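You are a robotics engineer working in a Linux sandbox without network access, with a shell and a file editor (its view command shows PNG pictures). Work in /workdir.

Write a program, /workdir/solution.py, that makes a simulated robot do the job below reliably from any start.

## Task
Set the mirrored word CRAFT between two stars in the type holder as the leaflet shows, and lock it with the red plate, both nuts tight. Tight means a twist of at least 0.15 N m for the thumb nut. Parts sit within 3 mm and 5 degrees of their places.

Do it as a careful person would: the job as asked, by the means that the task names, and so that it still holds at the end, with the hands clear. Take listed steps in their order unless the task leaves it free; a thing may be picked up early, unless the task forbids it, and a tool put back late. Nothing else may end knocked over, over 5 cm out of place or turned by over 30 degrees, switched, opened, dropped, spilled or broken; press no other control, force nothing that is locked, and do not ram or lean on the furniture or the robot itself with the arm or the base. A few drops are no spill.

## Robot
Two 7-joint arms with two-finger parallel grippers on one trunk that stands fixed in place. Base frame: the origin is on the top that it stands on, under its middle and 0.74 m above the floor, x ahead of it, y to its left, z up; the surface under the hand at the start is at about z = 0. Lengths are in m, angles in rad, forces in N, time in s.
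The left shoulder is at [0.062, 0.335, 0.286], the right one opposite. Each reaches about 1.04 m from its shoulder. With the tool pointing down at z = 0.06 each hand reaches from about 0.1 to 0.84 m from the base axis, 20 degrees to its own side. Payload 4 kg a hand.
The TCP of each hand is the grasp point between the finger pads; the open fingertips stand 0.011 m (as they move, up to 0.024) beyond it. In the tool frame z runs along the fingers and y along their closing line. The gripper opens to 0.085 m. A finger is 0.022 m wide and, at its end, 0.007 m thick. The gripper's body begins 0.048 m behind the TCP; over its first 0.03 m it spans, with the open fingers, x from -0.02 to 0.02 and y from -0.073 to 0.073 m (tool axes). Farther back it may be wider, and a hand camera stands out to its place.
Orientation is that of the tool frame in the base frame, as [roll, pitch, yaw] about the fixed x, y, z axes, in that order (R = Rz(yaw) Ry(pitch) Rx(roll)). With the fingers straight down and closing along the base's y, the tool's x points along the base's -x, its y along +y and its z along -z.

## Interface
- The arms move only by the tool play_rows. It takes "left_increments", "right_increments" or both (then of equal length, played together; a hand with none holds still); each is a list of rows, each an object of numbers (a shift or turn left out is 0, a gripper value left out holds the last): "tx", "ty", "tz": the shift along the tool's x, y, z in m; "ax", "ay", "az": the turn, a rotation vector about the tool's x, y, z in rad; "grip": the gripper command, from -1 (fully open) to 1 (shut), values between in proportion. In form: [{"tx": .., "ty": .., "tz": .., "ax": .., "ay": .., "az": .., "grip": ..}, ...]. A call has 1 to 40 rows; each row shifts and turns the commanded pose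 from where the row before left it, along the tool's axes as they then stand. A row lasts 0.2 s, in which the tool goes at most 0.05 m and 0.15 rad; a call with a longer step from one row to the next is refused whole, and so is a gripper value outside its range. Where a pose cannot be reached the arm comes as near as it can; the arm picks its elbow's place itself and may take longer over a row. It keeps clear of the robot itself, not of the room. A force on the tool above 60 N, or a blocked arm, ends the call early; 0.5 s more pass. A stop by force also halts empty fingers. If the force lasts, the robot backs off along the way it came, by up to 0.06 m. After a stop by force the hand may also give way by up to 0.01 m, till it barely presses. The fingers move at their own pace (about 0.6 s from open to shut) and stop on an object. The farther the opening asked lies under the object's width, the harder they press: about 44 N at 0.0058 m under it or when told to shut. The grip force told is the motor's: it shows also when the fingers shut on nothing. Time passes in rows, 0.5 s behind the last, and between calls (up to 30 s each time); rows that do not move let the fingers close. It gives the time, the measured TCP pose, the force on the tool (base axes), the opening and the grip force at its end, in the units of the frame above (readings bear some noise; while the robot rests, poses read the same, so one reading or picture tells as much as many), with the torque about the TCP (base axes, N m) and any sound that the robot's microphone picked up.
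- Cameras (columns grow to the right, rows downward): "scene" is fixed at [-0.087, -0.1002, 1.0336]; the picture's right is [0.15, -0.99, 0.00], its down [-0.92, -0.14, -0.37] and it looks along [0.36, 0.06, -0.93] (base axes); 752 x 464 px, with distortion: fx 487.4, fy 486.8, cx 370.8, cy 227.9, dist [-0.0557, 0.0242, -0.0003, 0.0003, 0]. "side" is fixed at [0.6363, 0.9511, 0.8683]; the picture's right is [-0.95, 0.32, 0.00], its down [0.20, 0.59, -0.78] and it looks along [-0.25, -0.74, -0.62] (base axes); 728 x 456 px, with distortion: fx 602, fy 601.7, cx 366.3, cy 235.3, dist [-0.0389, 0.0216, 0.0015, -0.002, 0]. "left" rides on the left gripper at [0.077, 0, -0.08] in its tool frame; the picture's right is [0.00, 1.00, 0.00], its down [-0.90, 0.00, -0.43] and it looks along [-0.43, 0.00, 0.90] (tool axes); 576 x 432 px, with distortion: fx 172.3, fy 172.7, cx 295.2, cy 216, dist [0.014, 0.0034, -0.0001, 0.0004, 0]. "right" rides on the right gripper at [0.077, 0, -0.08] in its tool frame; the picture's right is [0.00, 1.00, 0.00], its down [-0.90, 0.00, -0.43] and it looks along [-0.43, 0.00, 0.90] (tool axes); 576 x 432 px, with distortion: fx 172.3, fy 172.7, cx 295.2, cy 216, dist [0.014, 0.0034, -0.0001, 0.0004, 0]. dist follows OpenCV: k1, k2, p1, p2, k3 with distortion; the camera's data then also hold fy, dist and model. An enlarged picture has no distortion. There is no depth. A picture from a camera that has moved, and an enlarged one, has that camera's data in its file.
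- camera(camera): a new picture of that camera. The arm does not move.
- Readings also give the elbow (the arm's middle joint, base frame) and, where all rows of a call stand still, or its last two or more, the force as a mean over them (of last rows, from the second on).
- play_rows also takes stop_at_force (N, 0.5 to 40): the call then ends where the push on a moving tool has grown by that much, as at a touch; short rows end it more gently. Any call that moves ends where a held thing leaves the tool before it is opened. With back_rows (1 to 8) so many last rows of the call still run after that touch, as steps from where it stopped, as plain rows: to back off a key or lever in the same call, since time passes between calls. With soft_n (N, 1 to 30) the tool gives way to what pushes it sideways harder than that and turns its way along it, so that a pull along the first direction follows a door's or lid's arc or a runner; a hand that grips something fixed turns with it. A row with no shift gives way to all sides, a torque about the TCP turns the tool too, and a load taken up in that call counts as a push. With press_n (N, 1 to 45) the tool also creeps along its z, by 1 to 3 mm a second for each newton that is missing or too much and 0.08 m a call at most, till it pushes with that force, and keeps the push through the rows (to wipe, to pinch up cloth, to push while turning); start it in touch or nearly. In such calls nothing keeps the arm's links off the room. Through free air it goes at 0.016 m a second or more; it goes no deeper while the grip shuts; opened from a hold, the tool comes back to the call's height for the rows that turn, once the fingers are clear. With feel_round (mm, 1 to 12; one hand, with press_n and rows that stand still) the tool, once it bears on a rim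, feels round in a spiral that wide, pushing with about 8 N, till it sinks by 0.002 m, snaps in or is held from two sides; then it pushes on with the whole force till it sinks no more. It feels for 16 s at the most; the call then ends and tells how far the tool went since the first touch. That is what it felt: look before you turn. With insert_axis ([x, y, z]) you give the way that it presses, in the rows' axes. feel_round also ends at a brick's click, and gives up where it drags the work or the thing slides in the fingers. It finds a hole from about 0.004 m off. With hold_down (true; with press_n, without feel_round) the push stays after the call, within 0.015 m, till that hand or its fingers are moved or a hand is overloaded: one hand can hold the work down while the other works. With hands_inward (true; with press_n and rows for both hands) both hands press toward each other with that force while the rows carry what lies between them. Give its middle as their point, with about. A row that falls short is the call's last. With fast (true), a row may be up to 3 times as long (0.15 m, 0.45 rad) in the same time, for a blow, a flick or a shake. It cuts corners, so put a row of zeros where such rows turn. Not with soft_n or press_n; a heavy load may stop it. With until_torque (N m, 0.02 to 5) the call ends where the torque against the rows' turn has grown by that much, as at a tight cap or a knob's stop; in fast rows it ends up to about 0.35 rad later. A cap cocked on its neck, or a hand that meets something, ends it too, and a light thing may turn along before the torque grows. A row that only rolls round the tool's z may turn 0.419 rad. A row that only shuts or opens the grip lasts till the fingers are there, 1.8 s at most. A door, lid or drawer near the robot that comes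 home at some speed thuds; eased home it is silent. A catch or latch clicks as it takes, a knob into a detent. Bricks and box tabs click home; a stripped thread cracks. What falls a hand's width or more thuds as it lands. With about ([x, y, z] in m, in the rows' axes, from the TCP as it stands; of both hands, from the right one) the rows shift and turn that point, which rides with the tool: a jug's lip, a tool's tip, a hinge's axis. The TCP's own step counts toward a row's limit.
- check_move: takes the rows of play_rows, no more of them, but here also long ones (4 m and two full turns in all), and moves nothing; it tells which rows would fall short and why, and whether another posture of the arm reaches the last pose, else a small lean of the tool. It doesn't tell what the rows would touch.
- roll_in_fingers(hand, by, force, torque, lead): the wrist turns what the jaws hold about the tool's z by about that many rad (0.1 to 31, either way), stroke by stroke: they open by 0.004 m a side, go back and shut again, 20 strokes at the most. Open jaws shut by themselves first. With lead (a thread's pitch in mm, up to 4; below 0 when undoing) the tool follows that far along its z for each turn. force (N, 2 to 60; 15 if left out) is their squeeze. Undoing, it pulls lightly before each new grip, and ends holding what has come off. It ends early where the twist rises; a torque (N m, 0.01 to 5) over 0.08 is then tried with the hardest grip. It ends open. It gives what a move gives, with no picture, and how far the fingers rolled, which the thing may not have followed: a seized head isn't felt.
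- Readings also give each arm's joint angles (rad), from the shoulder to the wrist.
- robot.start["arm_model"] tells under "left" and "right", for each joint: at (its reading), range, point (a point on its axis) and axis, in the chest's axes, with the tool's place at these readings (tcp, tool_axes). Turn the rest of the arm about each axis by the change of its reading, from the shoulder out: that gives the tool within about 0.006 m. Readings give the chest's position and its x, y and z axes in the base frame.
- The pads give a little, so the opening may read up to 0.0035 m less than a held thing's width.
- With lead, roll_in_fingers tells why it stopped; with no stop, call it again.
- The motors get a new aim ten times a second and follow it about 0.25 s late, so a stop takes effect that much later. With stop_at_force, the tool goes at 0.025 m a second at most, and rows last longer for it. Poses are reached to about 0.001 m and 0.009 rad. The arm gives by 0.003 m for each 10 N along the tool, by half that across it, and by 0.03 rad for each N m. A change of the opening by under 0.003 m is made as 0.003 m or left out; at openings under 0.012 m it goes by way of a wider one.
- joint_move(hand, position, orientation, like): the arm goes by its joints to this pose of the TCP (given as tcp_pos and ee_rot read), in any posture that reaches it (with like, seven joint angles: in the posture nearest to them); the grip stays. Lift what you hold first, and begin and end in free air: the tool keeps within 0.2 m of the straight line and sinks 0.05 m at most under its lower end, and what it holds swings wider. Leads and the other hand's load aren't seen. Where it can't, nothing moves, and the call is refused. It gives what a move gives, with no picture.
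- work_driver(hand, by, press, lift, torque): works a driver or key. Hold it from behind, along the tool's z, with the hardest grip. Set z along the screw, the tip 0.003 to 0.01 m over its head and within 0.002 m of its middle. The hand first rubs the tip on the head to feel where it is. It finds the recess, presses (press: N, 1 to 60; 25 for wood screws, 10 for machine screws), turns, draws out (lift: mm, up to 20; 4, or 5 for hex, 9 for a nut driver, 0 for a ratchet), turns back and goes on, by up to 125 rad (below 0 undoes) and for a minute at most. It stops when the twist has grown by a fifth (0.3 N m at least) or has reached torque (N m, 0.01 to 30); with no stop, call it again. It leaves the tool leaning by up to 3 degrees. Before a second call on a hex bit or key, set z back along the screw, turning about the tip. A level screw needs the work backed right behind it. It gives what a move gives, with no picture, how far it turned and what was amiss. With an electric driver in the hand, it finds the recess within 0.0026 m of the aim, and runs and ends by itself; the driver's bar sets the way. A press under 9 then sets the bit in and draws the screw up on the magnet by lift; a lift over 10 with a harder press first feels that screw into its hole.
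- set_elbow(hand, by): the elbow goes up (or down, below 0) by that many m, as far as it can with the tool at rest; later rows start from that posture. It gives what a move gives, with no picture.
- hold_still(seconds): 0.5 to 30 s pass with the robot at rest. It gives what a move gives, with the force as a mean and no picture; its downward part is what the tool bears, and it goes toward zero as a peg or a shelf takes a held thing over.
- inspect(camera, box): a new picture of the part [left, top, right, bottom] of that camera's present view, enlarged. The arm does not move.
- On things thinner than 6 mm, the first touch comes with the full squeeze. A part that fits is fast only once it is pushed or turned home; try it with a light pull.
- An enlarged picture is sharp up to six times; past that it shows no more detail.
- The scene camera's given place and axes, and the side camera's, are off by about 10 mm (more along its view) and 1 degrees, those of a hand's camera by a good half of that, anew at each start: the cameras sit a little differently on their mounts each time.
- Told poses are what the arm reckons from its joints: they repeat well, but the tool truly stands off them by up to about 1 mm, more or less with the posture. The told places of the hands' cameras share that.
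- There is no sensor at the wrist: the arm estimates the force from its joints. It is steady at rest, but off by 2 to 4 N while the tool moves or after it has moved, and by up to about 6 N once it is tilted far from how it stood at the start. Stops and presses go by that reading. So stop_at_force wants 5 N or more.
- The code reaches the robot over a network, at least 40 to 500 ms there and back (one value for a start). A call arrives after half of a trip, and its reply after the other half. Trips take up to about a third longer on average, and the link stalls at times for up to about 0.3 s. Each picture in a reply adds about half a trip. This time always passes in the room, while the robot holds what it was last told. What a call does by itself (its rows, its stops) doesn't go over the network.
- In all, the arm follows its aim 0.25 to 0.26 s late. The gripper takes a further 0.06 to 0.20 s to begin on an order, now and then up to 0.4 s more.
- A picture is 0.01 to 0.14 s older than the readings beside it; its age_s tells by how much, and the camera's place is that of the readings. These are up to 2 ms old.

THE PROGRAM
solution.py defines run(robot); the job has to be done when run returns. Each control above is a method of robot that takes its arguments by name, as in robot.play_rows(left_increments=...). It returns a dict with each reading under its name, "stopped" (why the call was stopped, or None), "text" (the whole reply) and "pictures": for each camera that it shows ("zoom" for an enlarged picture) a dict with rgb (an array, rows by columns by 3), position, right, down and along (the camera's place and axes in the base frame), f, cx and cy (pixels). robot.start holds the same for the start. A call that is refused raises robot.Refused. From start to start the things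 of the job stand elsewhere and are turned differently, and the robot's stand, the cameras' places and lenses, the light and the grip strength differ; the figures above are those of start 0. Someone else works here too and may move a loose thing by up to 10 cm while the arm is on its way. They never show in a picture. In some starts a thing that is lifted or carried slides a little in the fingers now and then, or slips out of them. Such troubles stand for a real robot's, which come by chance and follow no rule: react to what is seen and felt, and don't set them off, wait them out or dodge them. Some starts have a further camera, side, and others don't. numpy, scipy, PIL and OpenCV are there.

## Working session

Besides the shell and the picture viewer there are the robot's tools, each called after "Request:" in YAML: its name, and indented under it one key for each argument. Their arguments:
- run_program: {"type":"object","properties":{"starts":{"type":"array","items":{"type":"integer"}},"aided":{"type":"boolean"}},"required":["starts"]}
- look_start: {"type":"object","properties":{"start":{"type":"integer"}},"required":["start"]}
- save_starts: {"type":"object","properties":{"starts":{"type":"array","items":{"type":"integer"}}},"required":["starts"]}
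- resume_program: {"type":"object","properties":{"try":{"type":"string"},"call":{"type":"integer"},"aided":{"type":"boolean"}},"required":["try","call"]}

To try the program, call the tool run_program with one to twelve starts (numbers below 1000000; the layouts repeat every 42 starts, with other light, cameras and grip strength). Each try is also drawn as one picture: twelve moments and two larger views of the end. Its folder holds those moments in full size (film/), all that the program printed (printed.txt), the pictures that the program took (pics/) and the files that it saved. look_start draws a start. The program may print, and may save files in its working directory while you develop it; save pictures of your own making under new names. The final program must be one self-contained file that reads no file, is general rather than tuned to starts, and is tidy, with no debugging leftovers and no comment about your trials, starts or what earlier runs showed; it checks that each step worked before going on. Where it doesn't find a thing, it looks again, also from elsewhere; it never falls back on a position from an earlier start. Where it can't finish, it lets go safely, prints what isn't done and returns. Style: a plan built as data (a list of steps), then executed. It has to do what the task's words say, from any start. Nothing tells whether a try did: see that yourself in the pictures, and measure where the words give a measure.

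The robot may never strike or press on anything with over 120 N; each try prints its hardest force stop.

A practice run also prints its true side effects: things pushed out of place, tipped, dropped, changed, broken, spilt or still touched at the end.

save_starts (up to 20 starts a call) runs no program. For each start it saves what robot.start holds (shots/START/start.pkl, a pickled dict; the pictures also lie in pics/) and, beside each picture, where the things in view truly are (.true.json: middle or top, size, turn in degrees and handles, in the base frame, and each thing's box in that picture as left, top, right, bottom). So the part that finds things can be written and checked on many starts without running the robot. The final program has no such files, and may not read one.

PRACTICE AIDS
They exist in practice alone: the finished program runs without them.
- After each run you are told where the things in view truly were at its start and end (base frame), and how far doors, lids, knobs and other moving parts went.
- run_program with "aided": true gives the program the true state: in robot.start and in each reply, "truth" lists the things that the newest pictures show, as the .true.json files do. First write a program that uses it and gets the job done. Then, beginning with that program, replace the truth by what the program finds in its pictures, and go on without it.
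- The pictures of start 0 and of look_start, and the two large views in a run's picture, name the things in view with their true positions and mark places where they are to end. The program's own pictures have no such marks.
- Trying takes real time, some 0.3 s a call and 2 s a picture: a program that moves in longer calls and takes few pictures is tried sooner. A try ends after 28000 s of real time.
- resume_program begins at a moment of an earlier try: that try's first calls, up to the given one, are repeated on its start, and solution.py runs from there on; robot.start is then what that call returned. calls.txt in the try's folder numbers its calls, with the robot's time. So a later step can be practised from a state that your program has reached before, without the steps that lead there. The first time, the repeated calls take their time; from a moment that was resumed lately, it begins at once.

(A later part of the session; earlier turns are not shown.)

```bash
cd /workdir; sed -n 1,290p dev/p3_cell.py
```

```text
# ---------------------------------------------------------------- knowing where things are

SURVEY_HEIGHT = 0.32
CALIBRATION_VIEWS = ((0, 0.04, 0, 0.2), (-1.5, 0.04, 0.04, 0.085), (0, 0.077, 0, 0.08), (0, 0, 0, 0.075),
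                     (1.5, 0.04, -0.04, 0.085))     # the tool's turn, and the block ahead of, beside and below it
FLAT = (0.003, 0.003, 0.0005, 0.002, 0.002, 0.1)        # how far a fit may move a thing that stands on the table
LEVEL = (0.003, 0.003, 0.0015, 0.002, 0.002, 0.1)       # ... a long one, whose size tells its height
ASKEW = (0.003, 0.003, 0.004, 0.05, 0.05, 0.1)          # ... one that may stand on something else
ROUGHLY = (0.005, 0.005, 0.008, 0.01, 0.01, 0.05)       # ... one seen from afar
UNSURE = (0.01, 0.01, 0.012, 0.015, 0.015, 0.1)         # ... one seen by a camera that is not calibrated
SEATED = (0.003, 0.003, 0, 0, 0, 0.1)                   # ... one that stands in the holder
GRIPPED = (0.002, 0.0003, 0.0001, 0.002, 0.003, 0.01)   # ... one between the fingers
SLIPPED = (0.003, 0.0003, 0.003, 0.002, 0.05, 0.01)     # ... one that has slid between them
NEEDED = Counter([HOLDER, PLATE, NUT, NUT, *(BLOCKS[glyph] for glyph in WORD)])


@dataclass(eq=False)
class Thing:
    model: Model
    pose: np.ndarray
    seat: np.ndarray = None     # its pose in the holder's frame, once it has been put there
    astray: bool = False        # whether it has to be found anew
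    fallen: bool = False        # whether it lies on its side or on something else
    in_sight: bool = False      # whether the last look at the holder showed it in its seat
    tight: bool = False

    def solids(self):
        return [solid.at(self.pose) for solid in self.model.solids]

    def surroundings(self, margin):
        """Corners of a box round a small thing, for aiming a camera."""
        return replace(self.model.solids[0], radius=margin).at(self.pose).corners()


def solids_of(things):
    return [solid for thing in things for solid in thing.solids()]


def distance(pose, solids):
    return min((solid.distance(pose[:3, 3]) for solid in solids), default=np.inf)


def small_places(view):
    """Where there seem to be blocks, nuts or other small things."""
    places = [place for model, least in ((SPOT, 0.4), (NUT, 0.5))
              for place in spots(view, model, upright(view.pose, 0), 0.6, least)]
    return [place for place in places if view.shows(raised(place, 0.015)[:3, 3]).all()]


def has_colour(view, thing):
    """Whether the view shows the thing's colour at its place."""
    inside = view.without(thing.solids()).clear < view.clear
    return thing.model.tint is not None and (view.tinted(thing.model)[inside] > 0).mean() > 0.15


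def gold_overlap(view, model, pose):
    """How far the gold on and round a block's face coincides with its glyph (at most 1)."""
    x, y = np.meshgrid(np.arange(-14, 14.1, 0.5), np.arange(-11, 11.1, 0.5))
    face = carry(pose, np.dstack([x, y, np.full_like(x, GLYPH_TOP)]) * MM)
    tone, seen = view.read(tones(view.rgb, GILT[2]), view.pixels(face))
    lines = [np.int32(np.round(np.add(line, (14, 11)) * 2)) for line in GLYPHS[model.name]]
    glyph = cv2.fillPoly(np.zeros(x.shape, np.uint8), lines, 1) > 0
    gold = tone > np.median(tone[glyph]) - 0.25
    return (gold & glyph & seen).sum() / max(((gold | glyph) & seen).sum(), 1)


def identify(view, place, reach, spread):
    """(merit, thing) for each kind of small thing that the view may show within reach of the place."""
    for model in SMALL[1:]:
        score, pose = search(view, model, upright(place, 0), reach, 0.001)
        if score < 0.6:
            continue
        if model is BLOCKS["*"]:
            corners = np.vstack([replace(solid, radius=-0.0015).corners() for solid in model.solids])
            pose = min(turned(pose, 2 * np.pi, 2 * np.pi / 5), key=lambda pose: view.paleness(carry(pose, corners)))
        pose, support, _ = fit([view], model.edges, pose, freedom(model, spread), 0.005 if model is NUT else 0.002)
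        if score + support > 1.3:
            overlap = 0.8 if model is NUT else gold_overlap(view, model, pose)
            yield score + support + 3 * overlap, Thing(model, upright(pose, 0))


def settled(pose):
    """The pose, laid flat on the table if it is all but that."""
    return upright(pose, 0) if pose[2, 3] < 0.003 and tilt(pose) < 0.08 else pose


def freedom(model, spread):
    """The spread for a fit, with no turn about z for a round thing."""
    return np.multiply(spread, (1, 1, 1, 1, 1, model.repeat > 0))


def face_edges(model):
    """The edges that still show when a block has neighbours."""
    return model.edges[model.edges[:, 13] == 0]


class Cell:
    """The robot and what it knows of the things round it."""

    def __init__(self, robot):
        self.robot = robot
        self.readings = dict(robot.start)
        self.arms = [Arm(self, "left"), Arm(self, "right")]
        self.active = None
        self.things = []
        self.lost = {}          # for each kind of thing that has gone missing, where it was last
        self.fresh = False      # whether it has looked round since the last setback

    def all(self, model):
        return [thing for thing in self.things if thing.model is model and not thing.astray]

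    def one(self, model):
        return next(iter(self.all(model)), None)

    def loose(self, model):
        return [thing for thing in self.all(model) if thing.seat is None]

    def seated(self):
        return [thing for thing in self.things if thing.seat is not None]

    def missing(self):
        return [model for model, count in NEEDED.items() if len(self.all(model)) < count]

    def shift_away(self, thing):
        """Have the thing moved to a clear spot; blocks that were set after it have to come out, too."""
        later = [other for other in self.seated() if thing.seat is not None and thing.model.name in BLOCKS
                 and other.seat[0, 3] > thing.seat[0, 3] and other.model.name in BLOCKS]
        for other in (thing, *later):
            other.seat, other.fallen = None, True

    def lose(self, thing):
        """Give up the thing's place as unknown."""
        self.shift_away(thing)
        self.things.remove(thing)
        self.lost[thing.model] = thing.pose

    def other(self, arm):
        return self.arms[arm is self.arms[0]]

    def walls(self):
        """The leaflet leans before a wall, which runs square to the robot."""
        return [WALL.at(leaflet.pose @ turn(z=-wrap(4 * heading(leaflet.pose)) / 4)) for leaflet in self.all(LEAFLET)]

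    def fixtures(self, arm):
        """What stays where it is, each solid with the berth that it is to be given."""
        return ([(solid, 0.025) for solid in (*TRUNK, arm.column)] + [(wall, 0.04) for wall in self.walls()]
                + [(solid, 0.03) for solid in solids_of(self.all(LEAFLET))])

    def obstacles(self, arm, ignore=(), other_parked=False):
        other = self.other(arm)
        things = [thing for thing in self.things if thing not in (arm.load, *ignore) and thing.model is not LEAFLET]
        return (self.fixtures(arm) + [(solid, 0.008) for solid in solids_of(things)]
                + [(solid, 0.05) for solid in other.solids(self.parking(other) if other_parked else None)])

    def parking(self, arm):
        """A posture out of the other arm's way and well clear of the wall."""
        postures = np.array([(radius, bearing * arm.outward, height, 0, 0, 0) for bearing in (0.9, 0.6, 0.3, 0, -0.3)
                             for radius, height in ((0.36, 0.2), (0.41, 0.33), (0.3, 0.13))])
        solids, berths = zip(*self.fixtures(arm))
        room = (arm.slack(postures, solids, hand_balls(FULL_OPENING))[1] / berths).min(1)
        return postures[np.argmax(np.minimum(room, 1.5))]

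    def is_parked(self, arm):
        return near(arm.pose, arm.pose_at(self.parking(arm)), 0.02, 0.06)

    def park(self, arm):
        if not self.is_parked(arm):
            arm.travel(arm.pose_at(self.parking(arm)))

    def use(self, arm):
        """Make room for the arm, and have its camera ready for measuring."""
        self.park(self.other(arm))
        self.active = arm
        if not arm.calibrated:
            self.calibrate(arm)

    # -- finding

    def drop_spots(self, thing):
        """Forget the spots that have turned out to be this thing."""
        self.things = [other for other in self.things
                       if other.model is not SPOT or distance(raised(other.pose, 0.01), thing.solids()) > 0.015]

    def note(self, model, pose):
        """Record where one of the large things is; what is seated in the holder goes with it."""
        large = Thing(model, pose)
        self.drop_spots(large)
        self.things = [thing for thing in self.things if thing.model is not model] + [large]
        for thing in self.seated() if model is HOLDER else ():
            thing.pose = pose @ thing.seat

    def holder_look(self):
        """The holder's model with what is seated in it painted on; plate and glyphs stand in for covered edges."""
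        seated = sorted(self.seated(), key=lambda thing: thing.model is not PLATE)
        layers = [([carry(thing.seat, np.c_[line, np.zeros(len(line))] * MM)[:, :2] / MM for line in lines], colour)
                  for thing in seated for lines, colour in thing.model.paint]
        look = replace(HOLDER, paint=HOLDER.paint + layers, window=(60, 30 if layers else HOLDER_TOP, 384, 84))
        if seated and seated[0].model is PLATE:
            flanks = HOLDER.edges[np.abs(HOLDER.edges[:, 1]) > 0.027]
            outline = PLATE.edges[(np.abs(PLATE.edges[:, :2]) > (0.1, 0.02)).any(1)]
            glyphs = [moved(face_edges(thing.model), thing.seat) for thing in seated if thing.model.name in BLOCKS]
            look.edges = np.vstack([flanks, moved(outline, seated[0].seat), *glyphs])
        return look

    def all_views(self):
        """A new view from each camera, with the hands left out."""
        for name in sorted({"scene", "side"} & set(self.robot.start["pictures"])):
            view = View(self.robot.camera(camera=name)["pictures"][name])
            yield view.without(solid for arm in self.arms for solid in arm.solids()[3:])
        for arm in self.arms:
            yield arm.look().without(self.other(arm).solids())

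    def find_leaflet(self, view):
        """Seek the leaflet, which stands ahead of the robot or to one side and faces the work."""
        stands = [turn(z=angle) @ shift(y=distance) for angle in np.radians(np.arange(-200, 21, 10))
                  for distance in np.arange(0.25, 0.8, 0.1)]
        score, pose = best_match(view, LEAFLET, stands, np.array([0.75, 0.12]), 0.008)
        for _ in range(2):
            score, pose = best_match(view, LEAFLET, turned(pose, 0.21, 0.03), 0.03, 0.004)
        return score, pose

    def in_work_area(self, points):
        in_reach = [np.linalg.norm(points[..., :2] - arm.shoulder[:2], axis=-1) < 1.02 for arm in self.arms]
        before_wall = [wall.distance(points) > 0.02 for wall in self.walls()]
        return np.all([in_reach[0] | in_reach[1], points[..., 0] > -0.08, *before_wall], axis=0)

    def find_large(self, arm, view, model, height):
        """Seek the holder or the plate in a wide view, and make sure of it in an enlarged one."""
        for _ in range(2):
            score, pose = search(view, model, upright(view.pose, height), 0.55, 0.005)
            whole = [replace(solid, radius=0.02).at(pose) for solid in model.solids]
            close = arm.look(np.vstack([solid.corners() for solid in whole])) if score > 0.55 else None
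            if close is None:
                return None
            score, pose = search(close, model, pose, 0.02, 0.003, span=0.3)
            pose, support, _ = fit([close], model.edges, pose, ROUGHLY, 0.006)
            if score > 0.6 and support > 0.55:
                return upright(pose, height)
            view = view.without(whole)

    def table_view(self, arm):
        """A wide view from the hand, cut down to the table; the leaflet's place is improved from it."""
        view = arm.look().without(POLE + [arm.column] + self.other(arm).solids())
        score, pose = self.find_leaflet(view)
        if score > (0.6 if self.all(LEAFLET) else 0.42):
            self.note(LEAFLET, pose)
        return view.without(solids_of(self.all(LEAFLET))).within(self.in_work_area)

    def scan(self, arm):
        """Take in all that the arm's camera sees from where it is."""
        view = self.table_view(arm)
        for model, height in ((PLATE, REST_TOP * MM), (HOLDER, 0)):
            if not self.all(model):
                pose = self.find_large(arm, view, self.holder_look() if model is HOLDER else model, height)
                if pose is not None:
                    self.note(model, pose)
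            view = view.without(solids_of(self.loose(model)))
        if self.all(PLATE) and not self.all(REST):
            self.note(REST, upright(self.one(PLATE).pose, 0))
        if self.seated() and not self.all(HOLDER):
            return
        view = view.without(solids_of(self.all(REST) + self.seated()))
        for thing in [thing for model in SMALL for thing in self.loose(model) if thing is not arm.load]:
            if view.shows(thing.surroundings(0.01)).all() and not has_colour(view, thing):
                self.lose(thing)
        for place in small_places(view.without(solids_of(thing for thing in self.things if thing.fallen))):
            if distance(place, solids_of(self.things)) > 0.01:
                self.add(self.recognise(arm, place))

    def add(self, thing):
        """Record a small thing that has been recognised, unless its place is taken by a known one."""
        if thing.model is not SPOT:
            self.drop_spots(thing)
        if distance(thing.pose, solids_of(self.things)) > (0.03 if thing.model is SPOT else 0.004):
            self.things.append(thing)

    def recognise(self, arm, place, reach=0.026, expected=None):
        """The small thing that stands about there, other than known neighbours; a mere spot if it is of no known kind."""
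        spot = Thing(SPOT, upright(place, 0))
        view = arm.look(spot.surroundings(0.015))
        tops = [cuboid((-7, 7), (-8, 8), [thing.model.window[1]] * 2).at(thing.pose)
                for model in SMALL[1:] for thing in self.all(model) if thing not in (expected, arm.load)]
        options = identify(view.without(tops), place, reach, FLAT if arm.calibrated else UNSURE) if view else ()
        return max(options, key=first, default=(0, spot))[1]

    def can_look_from(self, arm, pose):
        return arm.strain([pose], self.obstacles(arm, other_parked=True), hand_balls(FULL_OPENING)) < np.inf
```

```bash
cd /workdir; sed -n 291,500p dev/p3_cell.py
```

```text
    def viewpoints(self, arms):
        """Arms and poses from which, taken together, the whole table is seen."""
        for x, y, spin in ((0.44, 0.17, 1.6), (0.58, 0.1, 1.6), (0.3, 0, 0), (0.42, 0.02, -1.4), (0.47, 0.36, 0)):
            for arm in arms:
                pose = tool_pose(x, y * arm.outward, SURVEY_HEIGHT, spin * arm.outward)
                if self.can_look_from(arm, pose):
                    yield arm, pose

    def views_round(self, place, height):
        """An arm, and poses from which its camera sees a place from all round and, at the last, from above."""
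        choices = []
        for arm in self.arms:
            obstacles, balls = self.obstacles(arm, other_parked=True), hand_balls(0.04)
            poses = []
            for angle, radius in [(k * np.pi / 3, 0.14) for k in range(6)] + [(0, 0)]:
                eye = shift(*place[:2, 3], height) @ turn(z=angle) @ shift(radius)
                tools = [eye @ turn(z=spin) @ shift(-CAMERA[0, 3]) @ DOWN for spin in (-1.9, -1.35, -0.8, 0.8, 1.35, 1.9)]
                cost, tool = min(((arm.strain([tool], obstacles, balls) + abs(arm.posture(tool)[3]), tool)
                                  for tool in tools), key=first)
                poses += [tool] if cost < np.inf else []
            choices.append((len(poses) + 2.5 * (arm is self.active), arm, poses))
        return max(choices, key=first)[1:]

    def survey(self, enough, viewpoints):
        """Look round with the hands, from one place after another; tells whether enough became known."""
        for arm, pose in viewpoints:
            self.use(arm)
            arm.travel(pose)
            self.scan(arm)
            if enough():
                return True
        return False

    def lookalikes(self, model, margin):
        """The known things that have the model's colour."""
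        return [replace(solid, radius=margin) for thing in self.things if thing.model.tint is model.tint
                for solid in thing.solids()]

    def seek(self, model):
        """Find a thing that has been dropped or moved by its colour, first near where it was last."""
        last, tried = self.lost[model], []
        arm, poses = self.views_round(last, 0.2)
        for arm, pose in chain(((arm, pose) for pose in poses[::-2]), self.viewpoints(self.arms)):
            self.use(arm)
            arm.travel(pose)
            places = [place for place in patches(self.table_view(arm), model, self.lookalikes(model, 0.003))
                      if apart(place, last) < 0.12 or distance(place, solids_of(self.things)) > 0.02]
            for place in sorted(places, key=lambda place: apart(place, last))[:3]:
                if all(apart(place, other) > 0.02 for other in tried):
                    tried.append(place)
                    self.size_up(model, place)
                    if model not in self.missing():
                        return
        raise Setback(f"the {model.name} cannot be found")

    def size_up(self, model, place):
        """Go round what has the model's colour at that place and record it, however it lies."""
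        arm, poses = self.views_round(place, 0.2 if model is PLATE else 0.125)
        self.use(arm)
        box, views = Solid(raised(place, 0.02), np.array([model.radius()] * 2 + [0]), 0.025).corners(), []
        for pose in (pose for pose in poses if any(True for _ in arm.ways(pose))):
            arm.travel(pose)
            view = arm.look(box)
            views += [view.without(POLE + [arm.column] + solids_of(self.all(LEAFLET)))] if view else []
        solids = [solid.at(thing.pose) for thing in self.things if thing.model not in (SPOT, LEAFLET)
                  for solid in thing.model.shape()]
        solids = [TABLE_TOP] + [solid for solid in solids if distance(place, [solid]) < model.radius() + 0.08]
        pose, merit = fit_silhouette(views, model, place, self.lookalikes(model, 0.001), solids) if views else (place, 0)
        up = self.lost[model][:3, 2] if model is NUT else (0, 0, 1)
        if model.name not in BLOCKS and pose[:3, 2] @ up < 0:       # their outline is the same either way up
            pose = model.turned_over(pose)
        thing = Thing(model, settled(pose), fallen=model is not PLATE or tilt(pose) > 0.2)
        if model is not PLATE and pose[2, 3] < 0.003 and tilt(pose) < 0.15:
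            standing = self.recognise(arm, pose, 0.008)
            thing = thing if standing.model is SPOT else standing
        if merit > 0.55 or (thing.model is not PLATE and not thing.fallen):
            self.drop_spots(thing)
            self.things.append(thing)

    # -- measuring

    def calibration_poses(self, arm, place):
        """(strain, pose) for views of a place from high and low, and from several sides."""
        obstacles, balls = self.obstacles(arm, other_parked=True), hand_balls(FULL_OPENING)
        facing = shift(*place[:3, 3]) @ turn(z=arm.posture(place @ DOWN)[1])
        for spin, ahead, aside, z in CALIBRATION_VIEWS:
            poses = {extra: facing @ turn(z=spin + extra) @ shift(-ahead, aside, z) @ DOWN
                     for extra in (0, -0.6, 0.6, -1.2, 1.2)}
            yield min(((arm.strain([pose], obstacles, balls) + abs(extra), pose) for extra, pose in poses.items()),
                      key=first)

    def calibration_block(self, arm):
        """A block that the arm can look at from all sides: one that is known, or else one that it finds."""
        def by_ease(things):
            costs = [sum(map(first, self.calibration_poses(arm, thing.pose))) + apart(thing.pose, arm.pose)
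                     for thing in things]
            return [things[k] for k in np.argsort(costs) if costs[k] < np.inf]

        for thing in by_ease([thing for thing in self.things if thing.model.name in BLOCKS and not thing.fallen]):
            return thing
        for _, pose in self.viewpoints([arm]):
            arm.travel(pose)
            for spot in by_ease([Thing(SPOT, place) for place in small_places(self.table_view(arm))]):
                thing = self.recognise(arm, spot.pose)
                if thing.model.name in BLOCKS:
                    return thing
        raise Setback(f"the {arm.side} hand finds no block to calibrate its camera on")

    def calibrate(self, arm):
        """Find how the camera truly sits on the hand, from several views of one block."""
        thing, marks, step = self.calibration_block(arm), [], np.zeros(9)

        def block(step):
            return thing.pose @ nudge([*step[6:8], 0, 0, 0, step[8]])

        def misses(step):
            return [m.misses(block(step), m.view.told @ nudge(step[:6])) for m in marks]

        for k in range(len(CALIBRATION_VIEWS)):
            arm.travel(list(self.calibration_poses(arm, block(step)))[k][1])
            view = arm.look(Thing(thing.model, block(step)).surroundings(0.015))
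            score, guess = search(view, thing.model, block(step), 0.025, 0.001, span=0.6)
            _, support, seen = fit([view], face_edges(thing.model), guess, UNSURE)
            if score < 0.5 or support < 0.6:
                if thing in self.loose(thing.model):
                    self.lose(thing)
                raise Setback(f"block {thing.model.name} is no longer where it was")
            marks += seen
            for tolerance in (0.01, 0.001, 0.0002):
                step = least_misses(lambda change: np.concatenate(misses(change)),
                                    np.array([0.008] * 3 + [0.012] * 3 + [0.02, 0.02, 0.1]), tolerance, step)
            arm.correction = nudge(step[:6])
        if agreement(marks, misses(step)) < 0.75:
            raise Setback("the views for calibrating the camera do not agree")
        arm.calibrated = True

    def close_ups(self, arm, pose, stretches, past_load=True):
        """Enlarged views of stretches (mm) along the holder or the plate."""
        boxes = (cuboid(stretch, (-32, 32), (0, 12)).at(pose).corners() for stretch in stretches)
        return [view for view in (arm.look(box, past_load) for box in boxes) if view is not None]

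    def measure_plate(self, arm):
        """Measure the plate where it lies loose."""
        plate = self.one(PLATE)
        score, pose = search(arm.look(), PLATE, plate.pose, 0.03, 0.002, span=0.6)
        views = self.close_ups(arm, pose, ((-125, -20), (20, 125))) if score > 0.6 else []
        fits = [fit(views, PLATE.edges, pose, ASKEW, 0.005)] if views else []
        if not fits or fits[0][1] < 0.5:
            self.lose(plate)
            raise Setback("the plate is no longer where it was")
        plate.pose = settled(fits[0][0])

    def measure_holder(self, arm):
        """Measure the holder and all that is seated in it; tells whether it was about where it was thought to be."""
        holder = self.one(HOLDER)
        views = self.close_ups(arm, raised(holder.pose, HOLDER_TOP * MM), ((-126, -45), (-40, 40), (45, 126)))
        edges, fits = self.holder_look().edges, [(0, 0, None, None)]
        standing = [thing for thing in self.seated() if thing.model is not PLATE]
        covering = [thing for thing in standing if thing.model is NUT or self.loose(PLATE) == self.all(PLATE)]
        for along, span in ((0, 0.0015), (0, 0.005), (-0.006, 0.005), (0.006, 0.005)) if views else ():
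            start = holder.pose @ shift(along)
            covered = [solid.at(start @ thing.seat) for thing in covering for solid in thing.model.solids]
            pose, support, _ = fit([view.without(covered) for view in views], edges, start, LEVEL, span)
            seats = [self.fit_seated(thing, upright(pose, 0), views) for thing in standing]
            fits.append((support + max(map(first, seats), default=support), support, upright(pose, 0), seats))
            if fits[-1][0] > 1.5:
                break
        _, support, pose, seats = max(fits, key=first)
        if support < 0.45:
            holder.astray = True
            return False
        self.note(HOLDER, pose)
        for thing, (support, seat, exposed) in zip(standing, seats):
            if support < 0.6 and (view := arm.look(thing.surroundings(0.005))):     # it may straddle two views
                support, seat, exposed = self.fit_seated(thing, pose, [view])
            thing.in_sight = support > (0.35 if thing.model is NUT else 0.5)
            if thing.in_sight:
                thing.seat, thing.pose = seat, pose @ seat
            elif exposed and thing.model is not NUT and thing in covering:
                self.lose(thing)
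                raise Setback(f"block {thing.model.name} has left its place in the holder")
        return True

    def fit_seated(self, thing, holder, views):
        """How well a seated thing shows in the holder at that pose, its seat as seen, and whether it is in plain view."""
        covered = [solid.at(holder @ nut.seat) for nut in self.seated() if nut.model is NUT and nut is not thing
                   for solid in nut.model.solids]
        views = [view.without(covered) for view in views]
        edges = face_edges(thing.model)
        pose, support, marks = fit(views, edges, holder @ thing.seat, freedom(thing.model, SEATED))
        sought = np.vstack([m.sought for m in marks])
        return support, inverse(holder) @ pose, len(sought) > 0.4 * len(edges) and (sought[:, 6:8] ** 2).sum(0).min() > 5

    def measure_load(self, arm):
        """Measure how the load sits between the fingers."""
        load = arm.load
        if load.model is PLATE:
            views, guess = self.close_ups(arm, load.pose, ((-125, -20), (20, 125)), past_load=False), load.pose
        else:
            views = [arm.look(load.surroundings(0.006), past_load=False)]
            guess = search(views[0], load.model, load.pose, 0.008, 0.001, span=0.01)[1]
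        fits = []
        for start, spread, span in ((load.pose, GRIPPED, 0.0012), (load.pose, SLIPPED, 0.003), (guess, SLIPPED, 0.005)):
            fits.append(fit(views, load.model.edges, start, freedom(load.model, spread), span)[:2])
            if fits[-1][1] > 0.75:
                break
        pose, support = max(fits, key=lambda f: f[1])
        if support < 0.5:
            raise Setback(f"the {load.model.name} cannot be made out in the fingers")
        load.pose, arm.hold = pose, inverse(arm.pose) @ pose
```

```bash
cd /workdir; sed -n 1,340p dev/p4_job.py
```

```text
# ---------------------------------------------------------------- handling things

ATTEMPTS = 10           # for each step
HOVER = 0.05            # how high the underside of a load travels over the table
TOUCH = 8               # the force (N) that ends a guarded move
TIGHT = 0.16            # the twist (N m) that a nut has to resist
FINGER_ROOM = 0.012     # how much wider than a thing the fingers come down round it
LEANS = np.radians([0, 8, 16, 24, 32, 40, 48, 56, -8, -16, -24, -32, -40])
ROUND_NUT = 0.033       # the opening at which the fingers swing freely round a nut
UPRIGHT_REACH = 0.706   # how far from its shoulder a hand can work while it points straight down
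RETRIES = [shift(x * MM, y * MM) for x, y in ((0, 0), (0, 0), (0, 0.8), (0, -0.8), (0.8, 0), (-0.8, 0))]
LOOSELY = (0.0008, 0.0008, 0.001, 0.012, 0.012, 0.012)
CLOSELY = (0.0005, 0.0004, 0.001, 0.008, 0.008, 0.008)


@dataclass
class Grip:
    """A way to hold a thing."""
    pose: np.ndarray    # of the tool, in the thing's frame
    width: float
    final: bool         # whether the thing can be put in its place from this grip
    cost: float


def grip_at(width, tips, yaw, lean, final, along=0, aside=0):
    """A grip with the lowest corner of the fingertips at a given height (mm) on the thing."""
    height = tips + 8 * np.cos(lean) + 11 * abs(np.sin(lean))
    pose = tool_pose(along * MM, aside * MM, height * MM, yaw, lean) @ shift(z=0.008 - fingertip(width * MM))
    return Grip(pose, width * MM, final, 2 * abs(lean) + 3 * (not final) + tips / 3 + abs(along) / 100)


def grips_for(model):
    """The grips on a thing that stands upright."""
    if model is PLATE:
        rail = (PLATE_WIDTH - WINDOW_WIDTH) / 2
        return [grip_at(PLATE_WIDTH - 2 * abs(aside), tips, yaw, lean, lean < 0.3 and not aside, along, aside)
                for yaw in (0, np.pi) for lean in LEANS[:4] for tips in (1.2, 3.2) for along in (0, -25, 25, -50, 50)
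                for aside in (0, (PLATE_WIDTH - rail) / 2, (rail - PLATE_WIDTH) / 2)]
    if model is NUT:
        return [grip_at(NUT_WIDTH, 3, yaw, lean, lean == 0) for yaw in np.arange(24) * np.pi / 12 for lean in LEANS]
    width = BLOCK_WIDTH[model.name]
    clear_of_neighbour = (22 - width) / 2 + 1
    return ([grip_at(BLOCK_BODY, 12, yaw, 0, True, clear_of_neighbour) for yaw in (0, np.pi)]
            + [grip_at(width if k % 2 else BLOCK_BODY, 11, k * np.pi / 2, lean, False)
               for k in range(4) for lean in LEANS])


def resting(model, pose):
    """The pose, turned as it is, with the thing's lowest corner on the table at the origin."""
    pose = shift(*-pose[:3, 3]) @ pose
    return raised(pose, -min(solid.at(pose).corners()[:, 2].min() for solid in model.shape()))


def rightings(model, grip):
    """The poses in which a thing can be set down from a grip with the hand off the table, the most upright first."""
    ideal = np.clip(np.arctan2(grip.pose[2, 0], 0.01 - grip.pose[2, 2]), LEANS.min(), LEANS.max())
    balls = hand_balls(grip.width)
    for lean in sorted({ideal, *LEANS}, key=lambda lean: abs(lean - ideal)):
        pose = resting(model, tool_pose(0, 0, 0, 0, lean) @ inverse(grip.pose))
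        if (carry(pose @ grip.pose, balls[:, :3])[:, 2] - balls[:, 3]).min() > 0.001:
            yield pose


def pinch(points):
    """How pads that close along y, with their tips at the origin, meet the points: middle, width and firmness."""
    x, y, z = points[(np.abs(points[:, 0]) < 0.0125) & (points[:, 2] < 0.0015)].T
    on_pad = (np.abs(x) < 0.0095) & (z < -0.0015) & (z > -0.024)
    if not on_pad.any():
        return 0, 0, 0
    contacts = [np.c_[x, z][on_pad & (side * y > (side * y).max() - 0.0008)] for side in (-1, 1)]
    count = min(map(len, contacts))
    facing = count and np.linalg.norm(contacts[0].mean(0) - contacts[1].mean(0)) < 0.25 * np.ptp(y)
    return (y.min() + y.max()) / 2, np.ptp(y), np.sqrt(count) * facing


def any_grips(thing):
    """The grips on a thing however it lies: wherever two opposite faces or edges of it meet the pads."""
    slim = (1, 1 if thing.model.repeat else 0.25, 1)        # a round thing is held through its middle only
    shape = [replace(solid, half=solid.half * slim).at(thing.pose) for solid in thing.model.shape()]
    bodies = [shape] + [[rail] for rail in shape if rail.half.max() > 0.1]
    normals = {tuple(axis.round(6)) for solid in shape for axis in solid.pose[:3, :3].T}
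    lines = {(np.arctan2(-x, y), slope) for x, y, z in normals for slope in (0, np.arcsin(z))
             if abs(slope) < 0.65 and abs(z) < 0.95}
    for points in (np.vstack([solid.surface(0.002) for solid in body]) for body in bodies):
        for (yaw, slope), flip, lean in product(lines, (0, np.pi), LEANS):
            frame = shift(*points.mean(0)) @ turn(z=yaw) @ turn(x=slope) @ tool_pose(0, 0, 0, flip, lean)
            local = carry(inverse(frame), points)
            for along, depth in product(np.arange(-12, 13, 4) * MM, np.arange(-9, 10, 2) * MM):
                middle, width, firmness = pinch(local - (along, 0, depth))
                if firmness > 2 and width + FINGER_ROOM < FULL_OPENING:
                    tool = frame @ shift(along, middle, depth - fingertip(width))
                    yield Grip(inverse(thing.pose) @ tool, width, False, 0.5 * abs(lean) + abs(slope) + 12 / firmness)


def hovering(tool, height=HOVER):
    """The pose drawn back along the fingers till it is about that much higher."""
    return tool @ shift(z=-height / max(-tool[2, 2], 0.7))


def overviews(cell, tool, model):
    """Poses, turned like the tool, from which the holder is in view past a load of that kind."""
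    middle = upright(cell.one(HOLDER).pose, 0.14)
    lean = cell.arms[0].posture(tool)[4]
    level = tool_pose(*middle[:3, 3], heading(tool @ DOWN))
    offsets = [shift(y=side * 0.065) for side in (-1, 1)] if model is PLATE else [shift(-0.042)]
    return [level @ offset @ turn(y=lean) for offset in offsets]


def best_overview(cell, arm, tool, model, obstacles, balls):
    return min(((arm.strain([pose], obstacles, balls), pose) for pose in overviews(cell, tool, model)),
               key=first)


def picking_strain(cell, arm, thing, pose, grip, ignore=()):
    """How awkward it is to come down round the thing at that pose, close on it and lift it."""
    tool = pose @ grip.pose
    obstacles = cell.obstacles(arm, [thing, *ignore], other_parked=True) + [(TABLE_TOP, 0.001)]
    balls = np.vstack([hand_balls(grip.width + FINGER_ROOM), hand_balls(grip.width)])
    strain = arm.strain([hovering(tool, height) for height in (0, HOVER / 4, HOVER / 2, HOVER)], obstacles, balls)
    if strain == np.inf:
        return strain
    return max(strain, arm.strain([hovering(tool)], obstacles, arm.balls(grip.width, thing, inverse(grip.pose))))


def placing_strain(cell, arm, thing, grip, seat):
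    tool = cell.one(HOLDER).pose @ seat @ grip.pose
    obstacles = cell.obstacles(arm, cell.things, other_parked=True)
    balls = arm.balls(grip.width, thing, inverse(grip.pose))
    return (arm.strain([tool, raised(tool, HOVER)], obstacles, balls)
            + 0.5 * best_overview(cell, arm, tool, thing.model, obstacles, balls)[0])


def placings(cell, thing, seats):
    """(cost, arm, grip, seat) for each arm and final grip with which the thing can be brought to one of the seats."""
    for arm in cell.arms:
        strains = {}
        for grip in (grip for grip in grips_for(thing.model) if grip.final):
            tools = [tuple((seat @ grip.pose).round(4).flat) for seat in seats]
            strains.update((tool, placing_strain(cell, arm, thing, grip, seat))
                           for tool, seat in zip(tools, seats) if tool not in strains)
            strain, seat = min(zip(map(strains.get, tools), seats), key=first)
            if strain < np.inf:
                yield strain + grip.cost + 0.6 * (arm is not cell.active), arm, grip, seat


def free_spots(cell, arm, thing, grip):
    """(cost, pose) for clear places on the table where the arm can set the thing down, the nearest first."""
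    solids = solids_of(other for other in cell.things if other is not thing) + TRUNK
    outline, room = load_balls(thing.model.solids[0])[:, :3], 0.035 if thing.model is PLATE else 0.06
    places = [shift(x, y) for x in np.arange(0.18, 0.64, 0.03) for y in np.arange(-0.27, 0.28, 0.03)]
    places = sorted((place for place in places if distance(place, solids) > room), key=lambda place: apart(place, thing.pose))
    for lying, place, yaw in product(rightings(thing.model, grip), places, np.arange(8) * np.pi / 4):
        pose = place @ turn(z=yaw) @ lying
        if min(solid.distance(carry(pose, outline)).min() for solid in solids) > room:
            strain = picking_strain(cell, arm, thing, pose, grip)
            if strain < np.inf:
                yield strain + 3 * apart(place, thing.pose) + 4 * tilt(lying), pose


def best_rescue(cell, thing, ignore=()):
    """(cost, thing, arm, grip) for the best way to take up a fallen thing so that it can be stood up."""
    nearby = [solid for solid in solids_of(other for other in cell.things if other not in (thing, *ignore))
              if distance(thing.pose, [solid]) < 0.1]
    options = []
    for grip in any_grips(thing):
        balls = hand_balls(grip.width + FINGER_ROOM)
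        centres = carry(thing.pose @ grip.pose, balls[:, :3])
        if all((solid.distance(centres) > balls[:, 3]).all() for solid in (TABLE_TOP, *nearby)):
            cost = grip.cost + 4 * tilt(next(rightings(thing.model, grip), DOWN))
            options += [(cost + 0.6 * (arm is not cell.active), arm, grip) for arm in cell.arms]
    best = np.inf, thing, None, None
    for cost, arm, grip in sorted(options, key=first):
        if cost < best[0]:
            cost += picking_strain(cell, arm, thing, thing.pose, grip, ignore)
            best = min(best, (cost, thing, arm, grip), key=first)
    return best


def choose(cell, model, seats):
    """The best way on for a loose thing of this kind: (thing, arm, grip, goal).

    The goal is one of the seats, or, if the grip is not a final one, a spot from where a final one works.
    """
    def direct(thing, pose):
        return min(((cost + picking_strain(cell, arm, thing, pose, grip), thing, arm, grip, seat)
                    for cost, arm, grip, seat in finals), key=first)

    def by_way_of_spot(cost, thing, arm, grip):
        spots = islice(free_spots(cell, arm, thing, grip), 400) if cost < np.inf else ()
        ways = ((cost + strain + direct(thing, pose)[0], thing, arm, replace(grip, final=False), pose)
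                for strain, pose in spots)
        return min(islice((way for way in ways if way[0] < np.inf), 30), key=first, default=(np.inf,))

    things = cell.loose(model)
    finals = list(placings(cell, things[0], seats))
    if not finals:
        raise Setback(f"no hand can reach the place of the {model.name}")
    best = min((direct(thing, thing.pose) for thing in things), key=first)
    if best[0] == np.inf:
        picks = sorted(((picking_strain(cell, arm, thing, thing.pose, grip) + grip.cost, thing, arm, grip)
                        for thing in things for arm in cell.arms for grip in grips_for(model)), key=first)
        best = next((way for way in (by_way_of_spot(*pick) for pick in picks[:4]) if way[0] < np.inf), best)
    if best[0] == np.inf:
        cell.shift_away(things[0])
        raise Setback(f"no way is found to bring the {model.name} to its place")
    return best[1:]


def approach(cell, arm, thing, grip):
    """Hover over the thing and measure it; tells whether it lies as it was thought to."""
    expected = thing.pose
    arm.grip(grip.width + FINGER_ROOM)
    arm.travel(hovering(expected @ grip.pose))
    if thing.model is PLATE:
        cell.measure_plate(arm)
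    else:
        found = cell.recognise(arm, expected, expected=thing)
        if found.model is not thing.model:
            cell.lose(thing)
            raise arm.failure(arm.pose, f"does not see the {thing.model.name} where it was")
        thing.pose = found.pose if thing.model is not NUT else shift(*found.pose[:3, 3] - expected[:3, 3]) @ expected
    return near(thing.pose, expected, 0.015, 0.2)


def descend(arm, tool, name):
    """Bring the open fingers down round a thing."""
    if apart(arm.pose, hovering(tool)) > 0.03:
        arm.travel(hovering(tool))
    arm.straight(hovering(tool, 0.024))
    arm.settle(hovering(tool, 0.024), LOOSELY)
    if arm.straight(tool, 0.004, stop_at_force=TOUCH) and not near(arm.pose, tool, 0.002, 0.03):
        raise arm.failure(tool, f"met something on its way down to the {name}")


def take(cell, arm, thing, grip):
    try:
        descend(arm, thing.pose @ grip.pose, thing.model.name)
        arm.grip(0)
        if not (0.003 if thing.fallen else grip.width - 0.0045) < arm.opening < grip.width + 0.003:
            raise arm.failure(arm.pose, f"did not close its fingers on the {thing.model.name}")
    except Setback:
        cell.lose(thing)
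        raise
    hold = inverse(arm.pose) @ thing.pose
    arm.load, arm.hold = thing, shift(y=-(hold @ grip.pose)[1, 3]) @ hold
    top = hovering(arm.aim)
    if thing.fallen or thing.model is PLATE:
        arm.straight(raised(arm.aim, 0.014), 0.01)
    arm.straight(top, 0.01)


def release(arm):
    arm.load = None
    arm.grip(min(arm.opening + FINGER_ROOM, FULL_OPENING))
    arm.straight(hovering(arm.aim))


def put_down(cell, arm, pose):
    """Set the load down on the table; if it cannot be stood up, how it comes to lie has to be seen anew."""
    thing, tool = arm.load, pose @ inverse(arm.hold)
    arm.travel(hovering(tool))
    if not arm.straight(raised(tool, 0.008), 0.004, stop_at_force=TOUCH):
        arm.straight(raised(tool, -0.002), 0.001, stop_at_force=TOUCH)
    if tilt(pose) > 0.45:
        cell.lose(thing)
    thing.pose, thing.fallen = upright(thing.pose, 0), False
    release(arm)


def put_aside(cell, arm):
    load = arm.load
    places = islice(free_spots(cell, arm, load, Grip(inverse(arm.hold), arm.opening, False, 0)), 100)
    right_here = shift(*load.pose[:2, 3]) @ resting(load.model, load.pose)
    put_down(cell, arm, min(places, key=first, default=(0, right_here))[1])


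def fetch(cell, model, seats):
    """Get a thing of this kind into a grip from which it can be seated.  Gives the arm and the seat."""
    for _ in range(6):
        thing, arm, grip, goal = choose(cell, model, seats)
        cell.use(arm)
        if approach(cell, arm, thing, grip):
            take(cell, arm, thing, grip)
            if grip.final:
                return arm, goal
            put_down(cell, arm, goal)
    raise Setback(f"the {model.name} cannot be got hold of")


def view_holder(cell, arm, tool):
    """Measure the holder from over it, with the tool turned about as given."""
    for _ in range(3):
        balls = arm.balls(arm.opening, arm.load, arm.hold)
        arm.travel(best_overview(cell, arm, tool, arm.load and arm.load.model, cell.obstacles(arm), balls)[1])
        if cell.measure_holder(arm):
            return
        if not cell.survey(lambda: cell.all(HOLDER), cell.viewpoints([arm])):
            break
    raise Setback("the holder is no longer where it was")


def lower_onto(cell, arm, seat, mouth):
    """Bring the load down into its seat; mouth is how high over that it is still free.  Gives the height left."""
    def goal(height):
        return raised(cell.one(HOLDER).pose @ seat @ inverse(arm.hold), height)

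    above = HOVER - seat[2, 3]
    arm.travel(goal(above))
    arm.settle(goal(above), LOOSELY)
    if not arm.straight(goal(mouth), 0.004, stop_at_force=TOUCH):
        arm.settle(goal(mouth), CLOSELY)
        if arm.straight(goal(0), 0.0015, stop_at_force=TOUCH):      # a first touch may be a mere graze
            arm.straight(goal(0), 0.0015, stop_at_force=TOUCH)
    return arm.pose[2, 3] - goal(0)[2, 3]


def leave_seated(cell, arm, seat):
    """Let the load go in its seat."""
    thing = arm.load
    thing.seat, thing.pose = seat, cell.one(HOLDER).pose @ seat
    release(arm)
    return thing


def sits_well(thing, seat):
    miss = np.abs(step_between(seat, thing.seat))
    return thing.in_sight and miss[:2].max() < 0.002 and miss[5] < 0.07


def stud_reach(cell, holder):
    """How far out an arm has to reach for the farther stud of a holder at that pose."""
    return max(min(apart(holder @ nut_seat(end, 0), shift(*arm.shoulder)) for arm in cell.arms) for end in (-1, 1))


def handier_place(cell):
    """If a stud is too far out for an upright hand: a clear place for the holder, close by, where it is not."""
    holder = cell.one(HOLDER)
    if holder and stud_reach(cell, holder.pose) > UPRIGHT_REACH + 0.006:
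```

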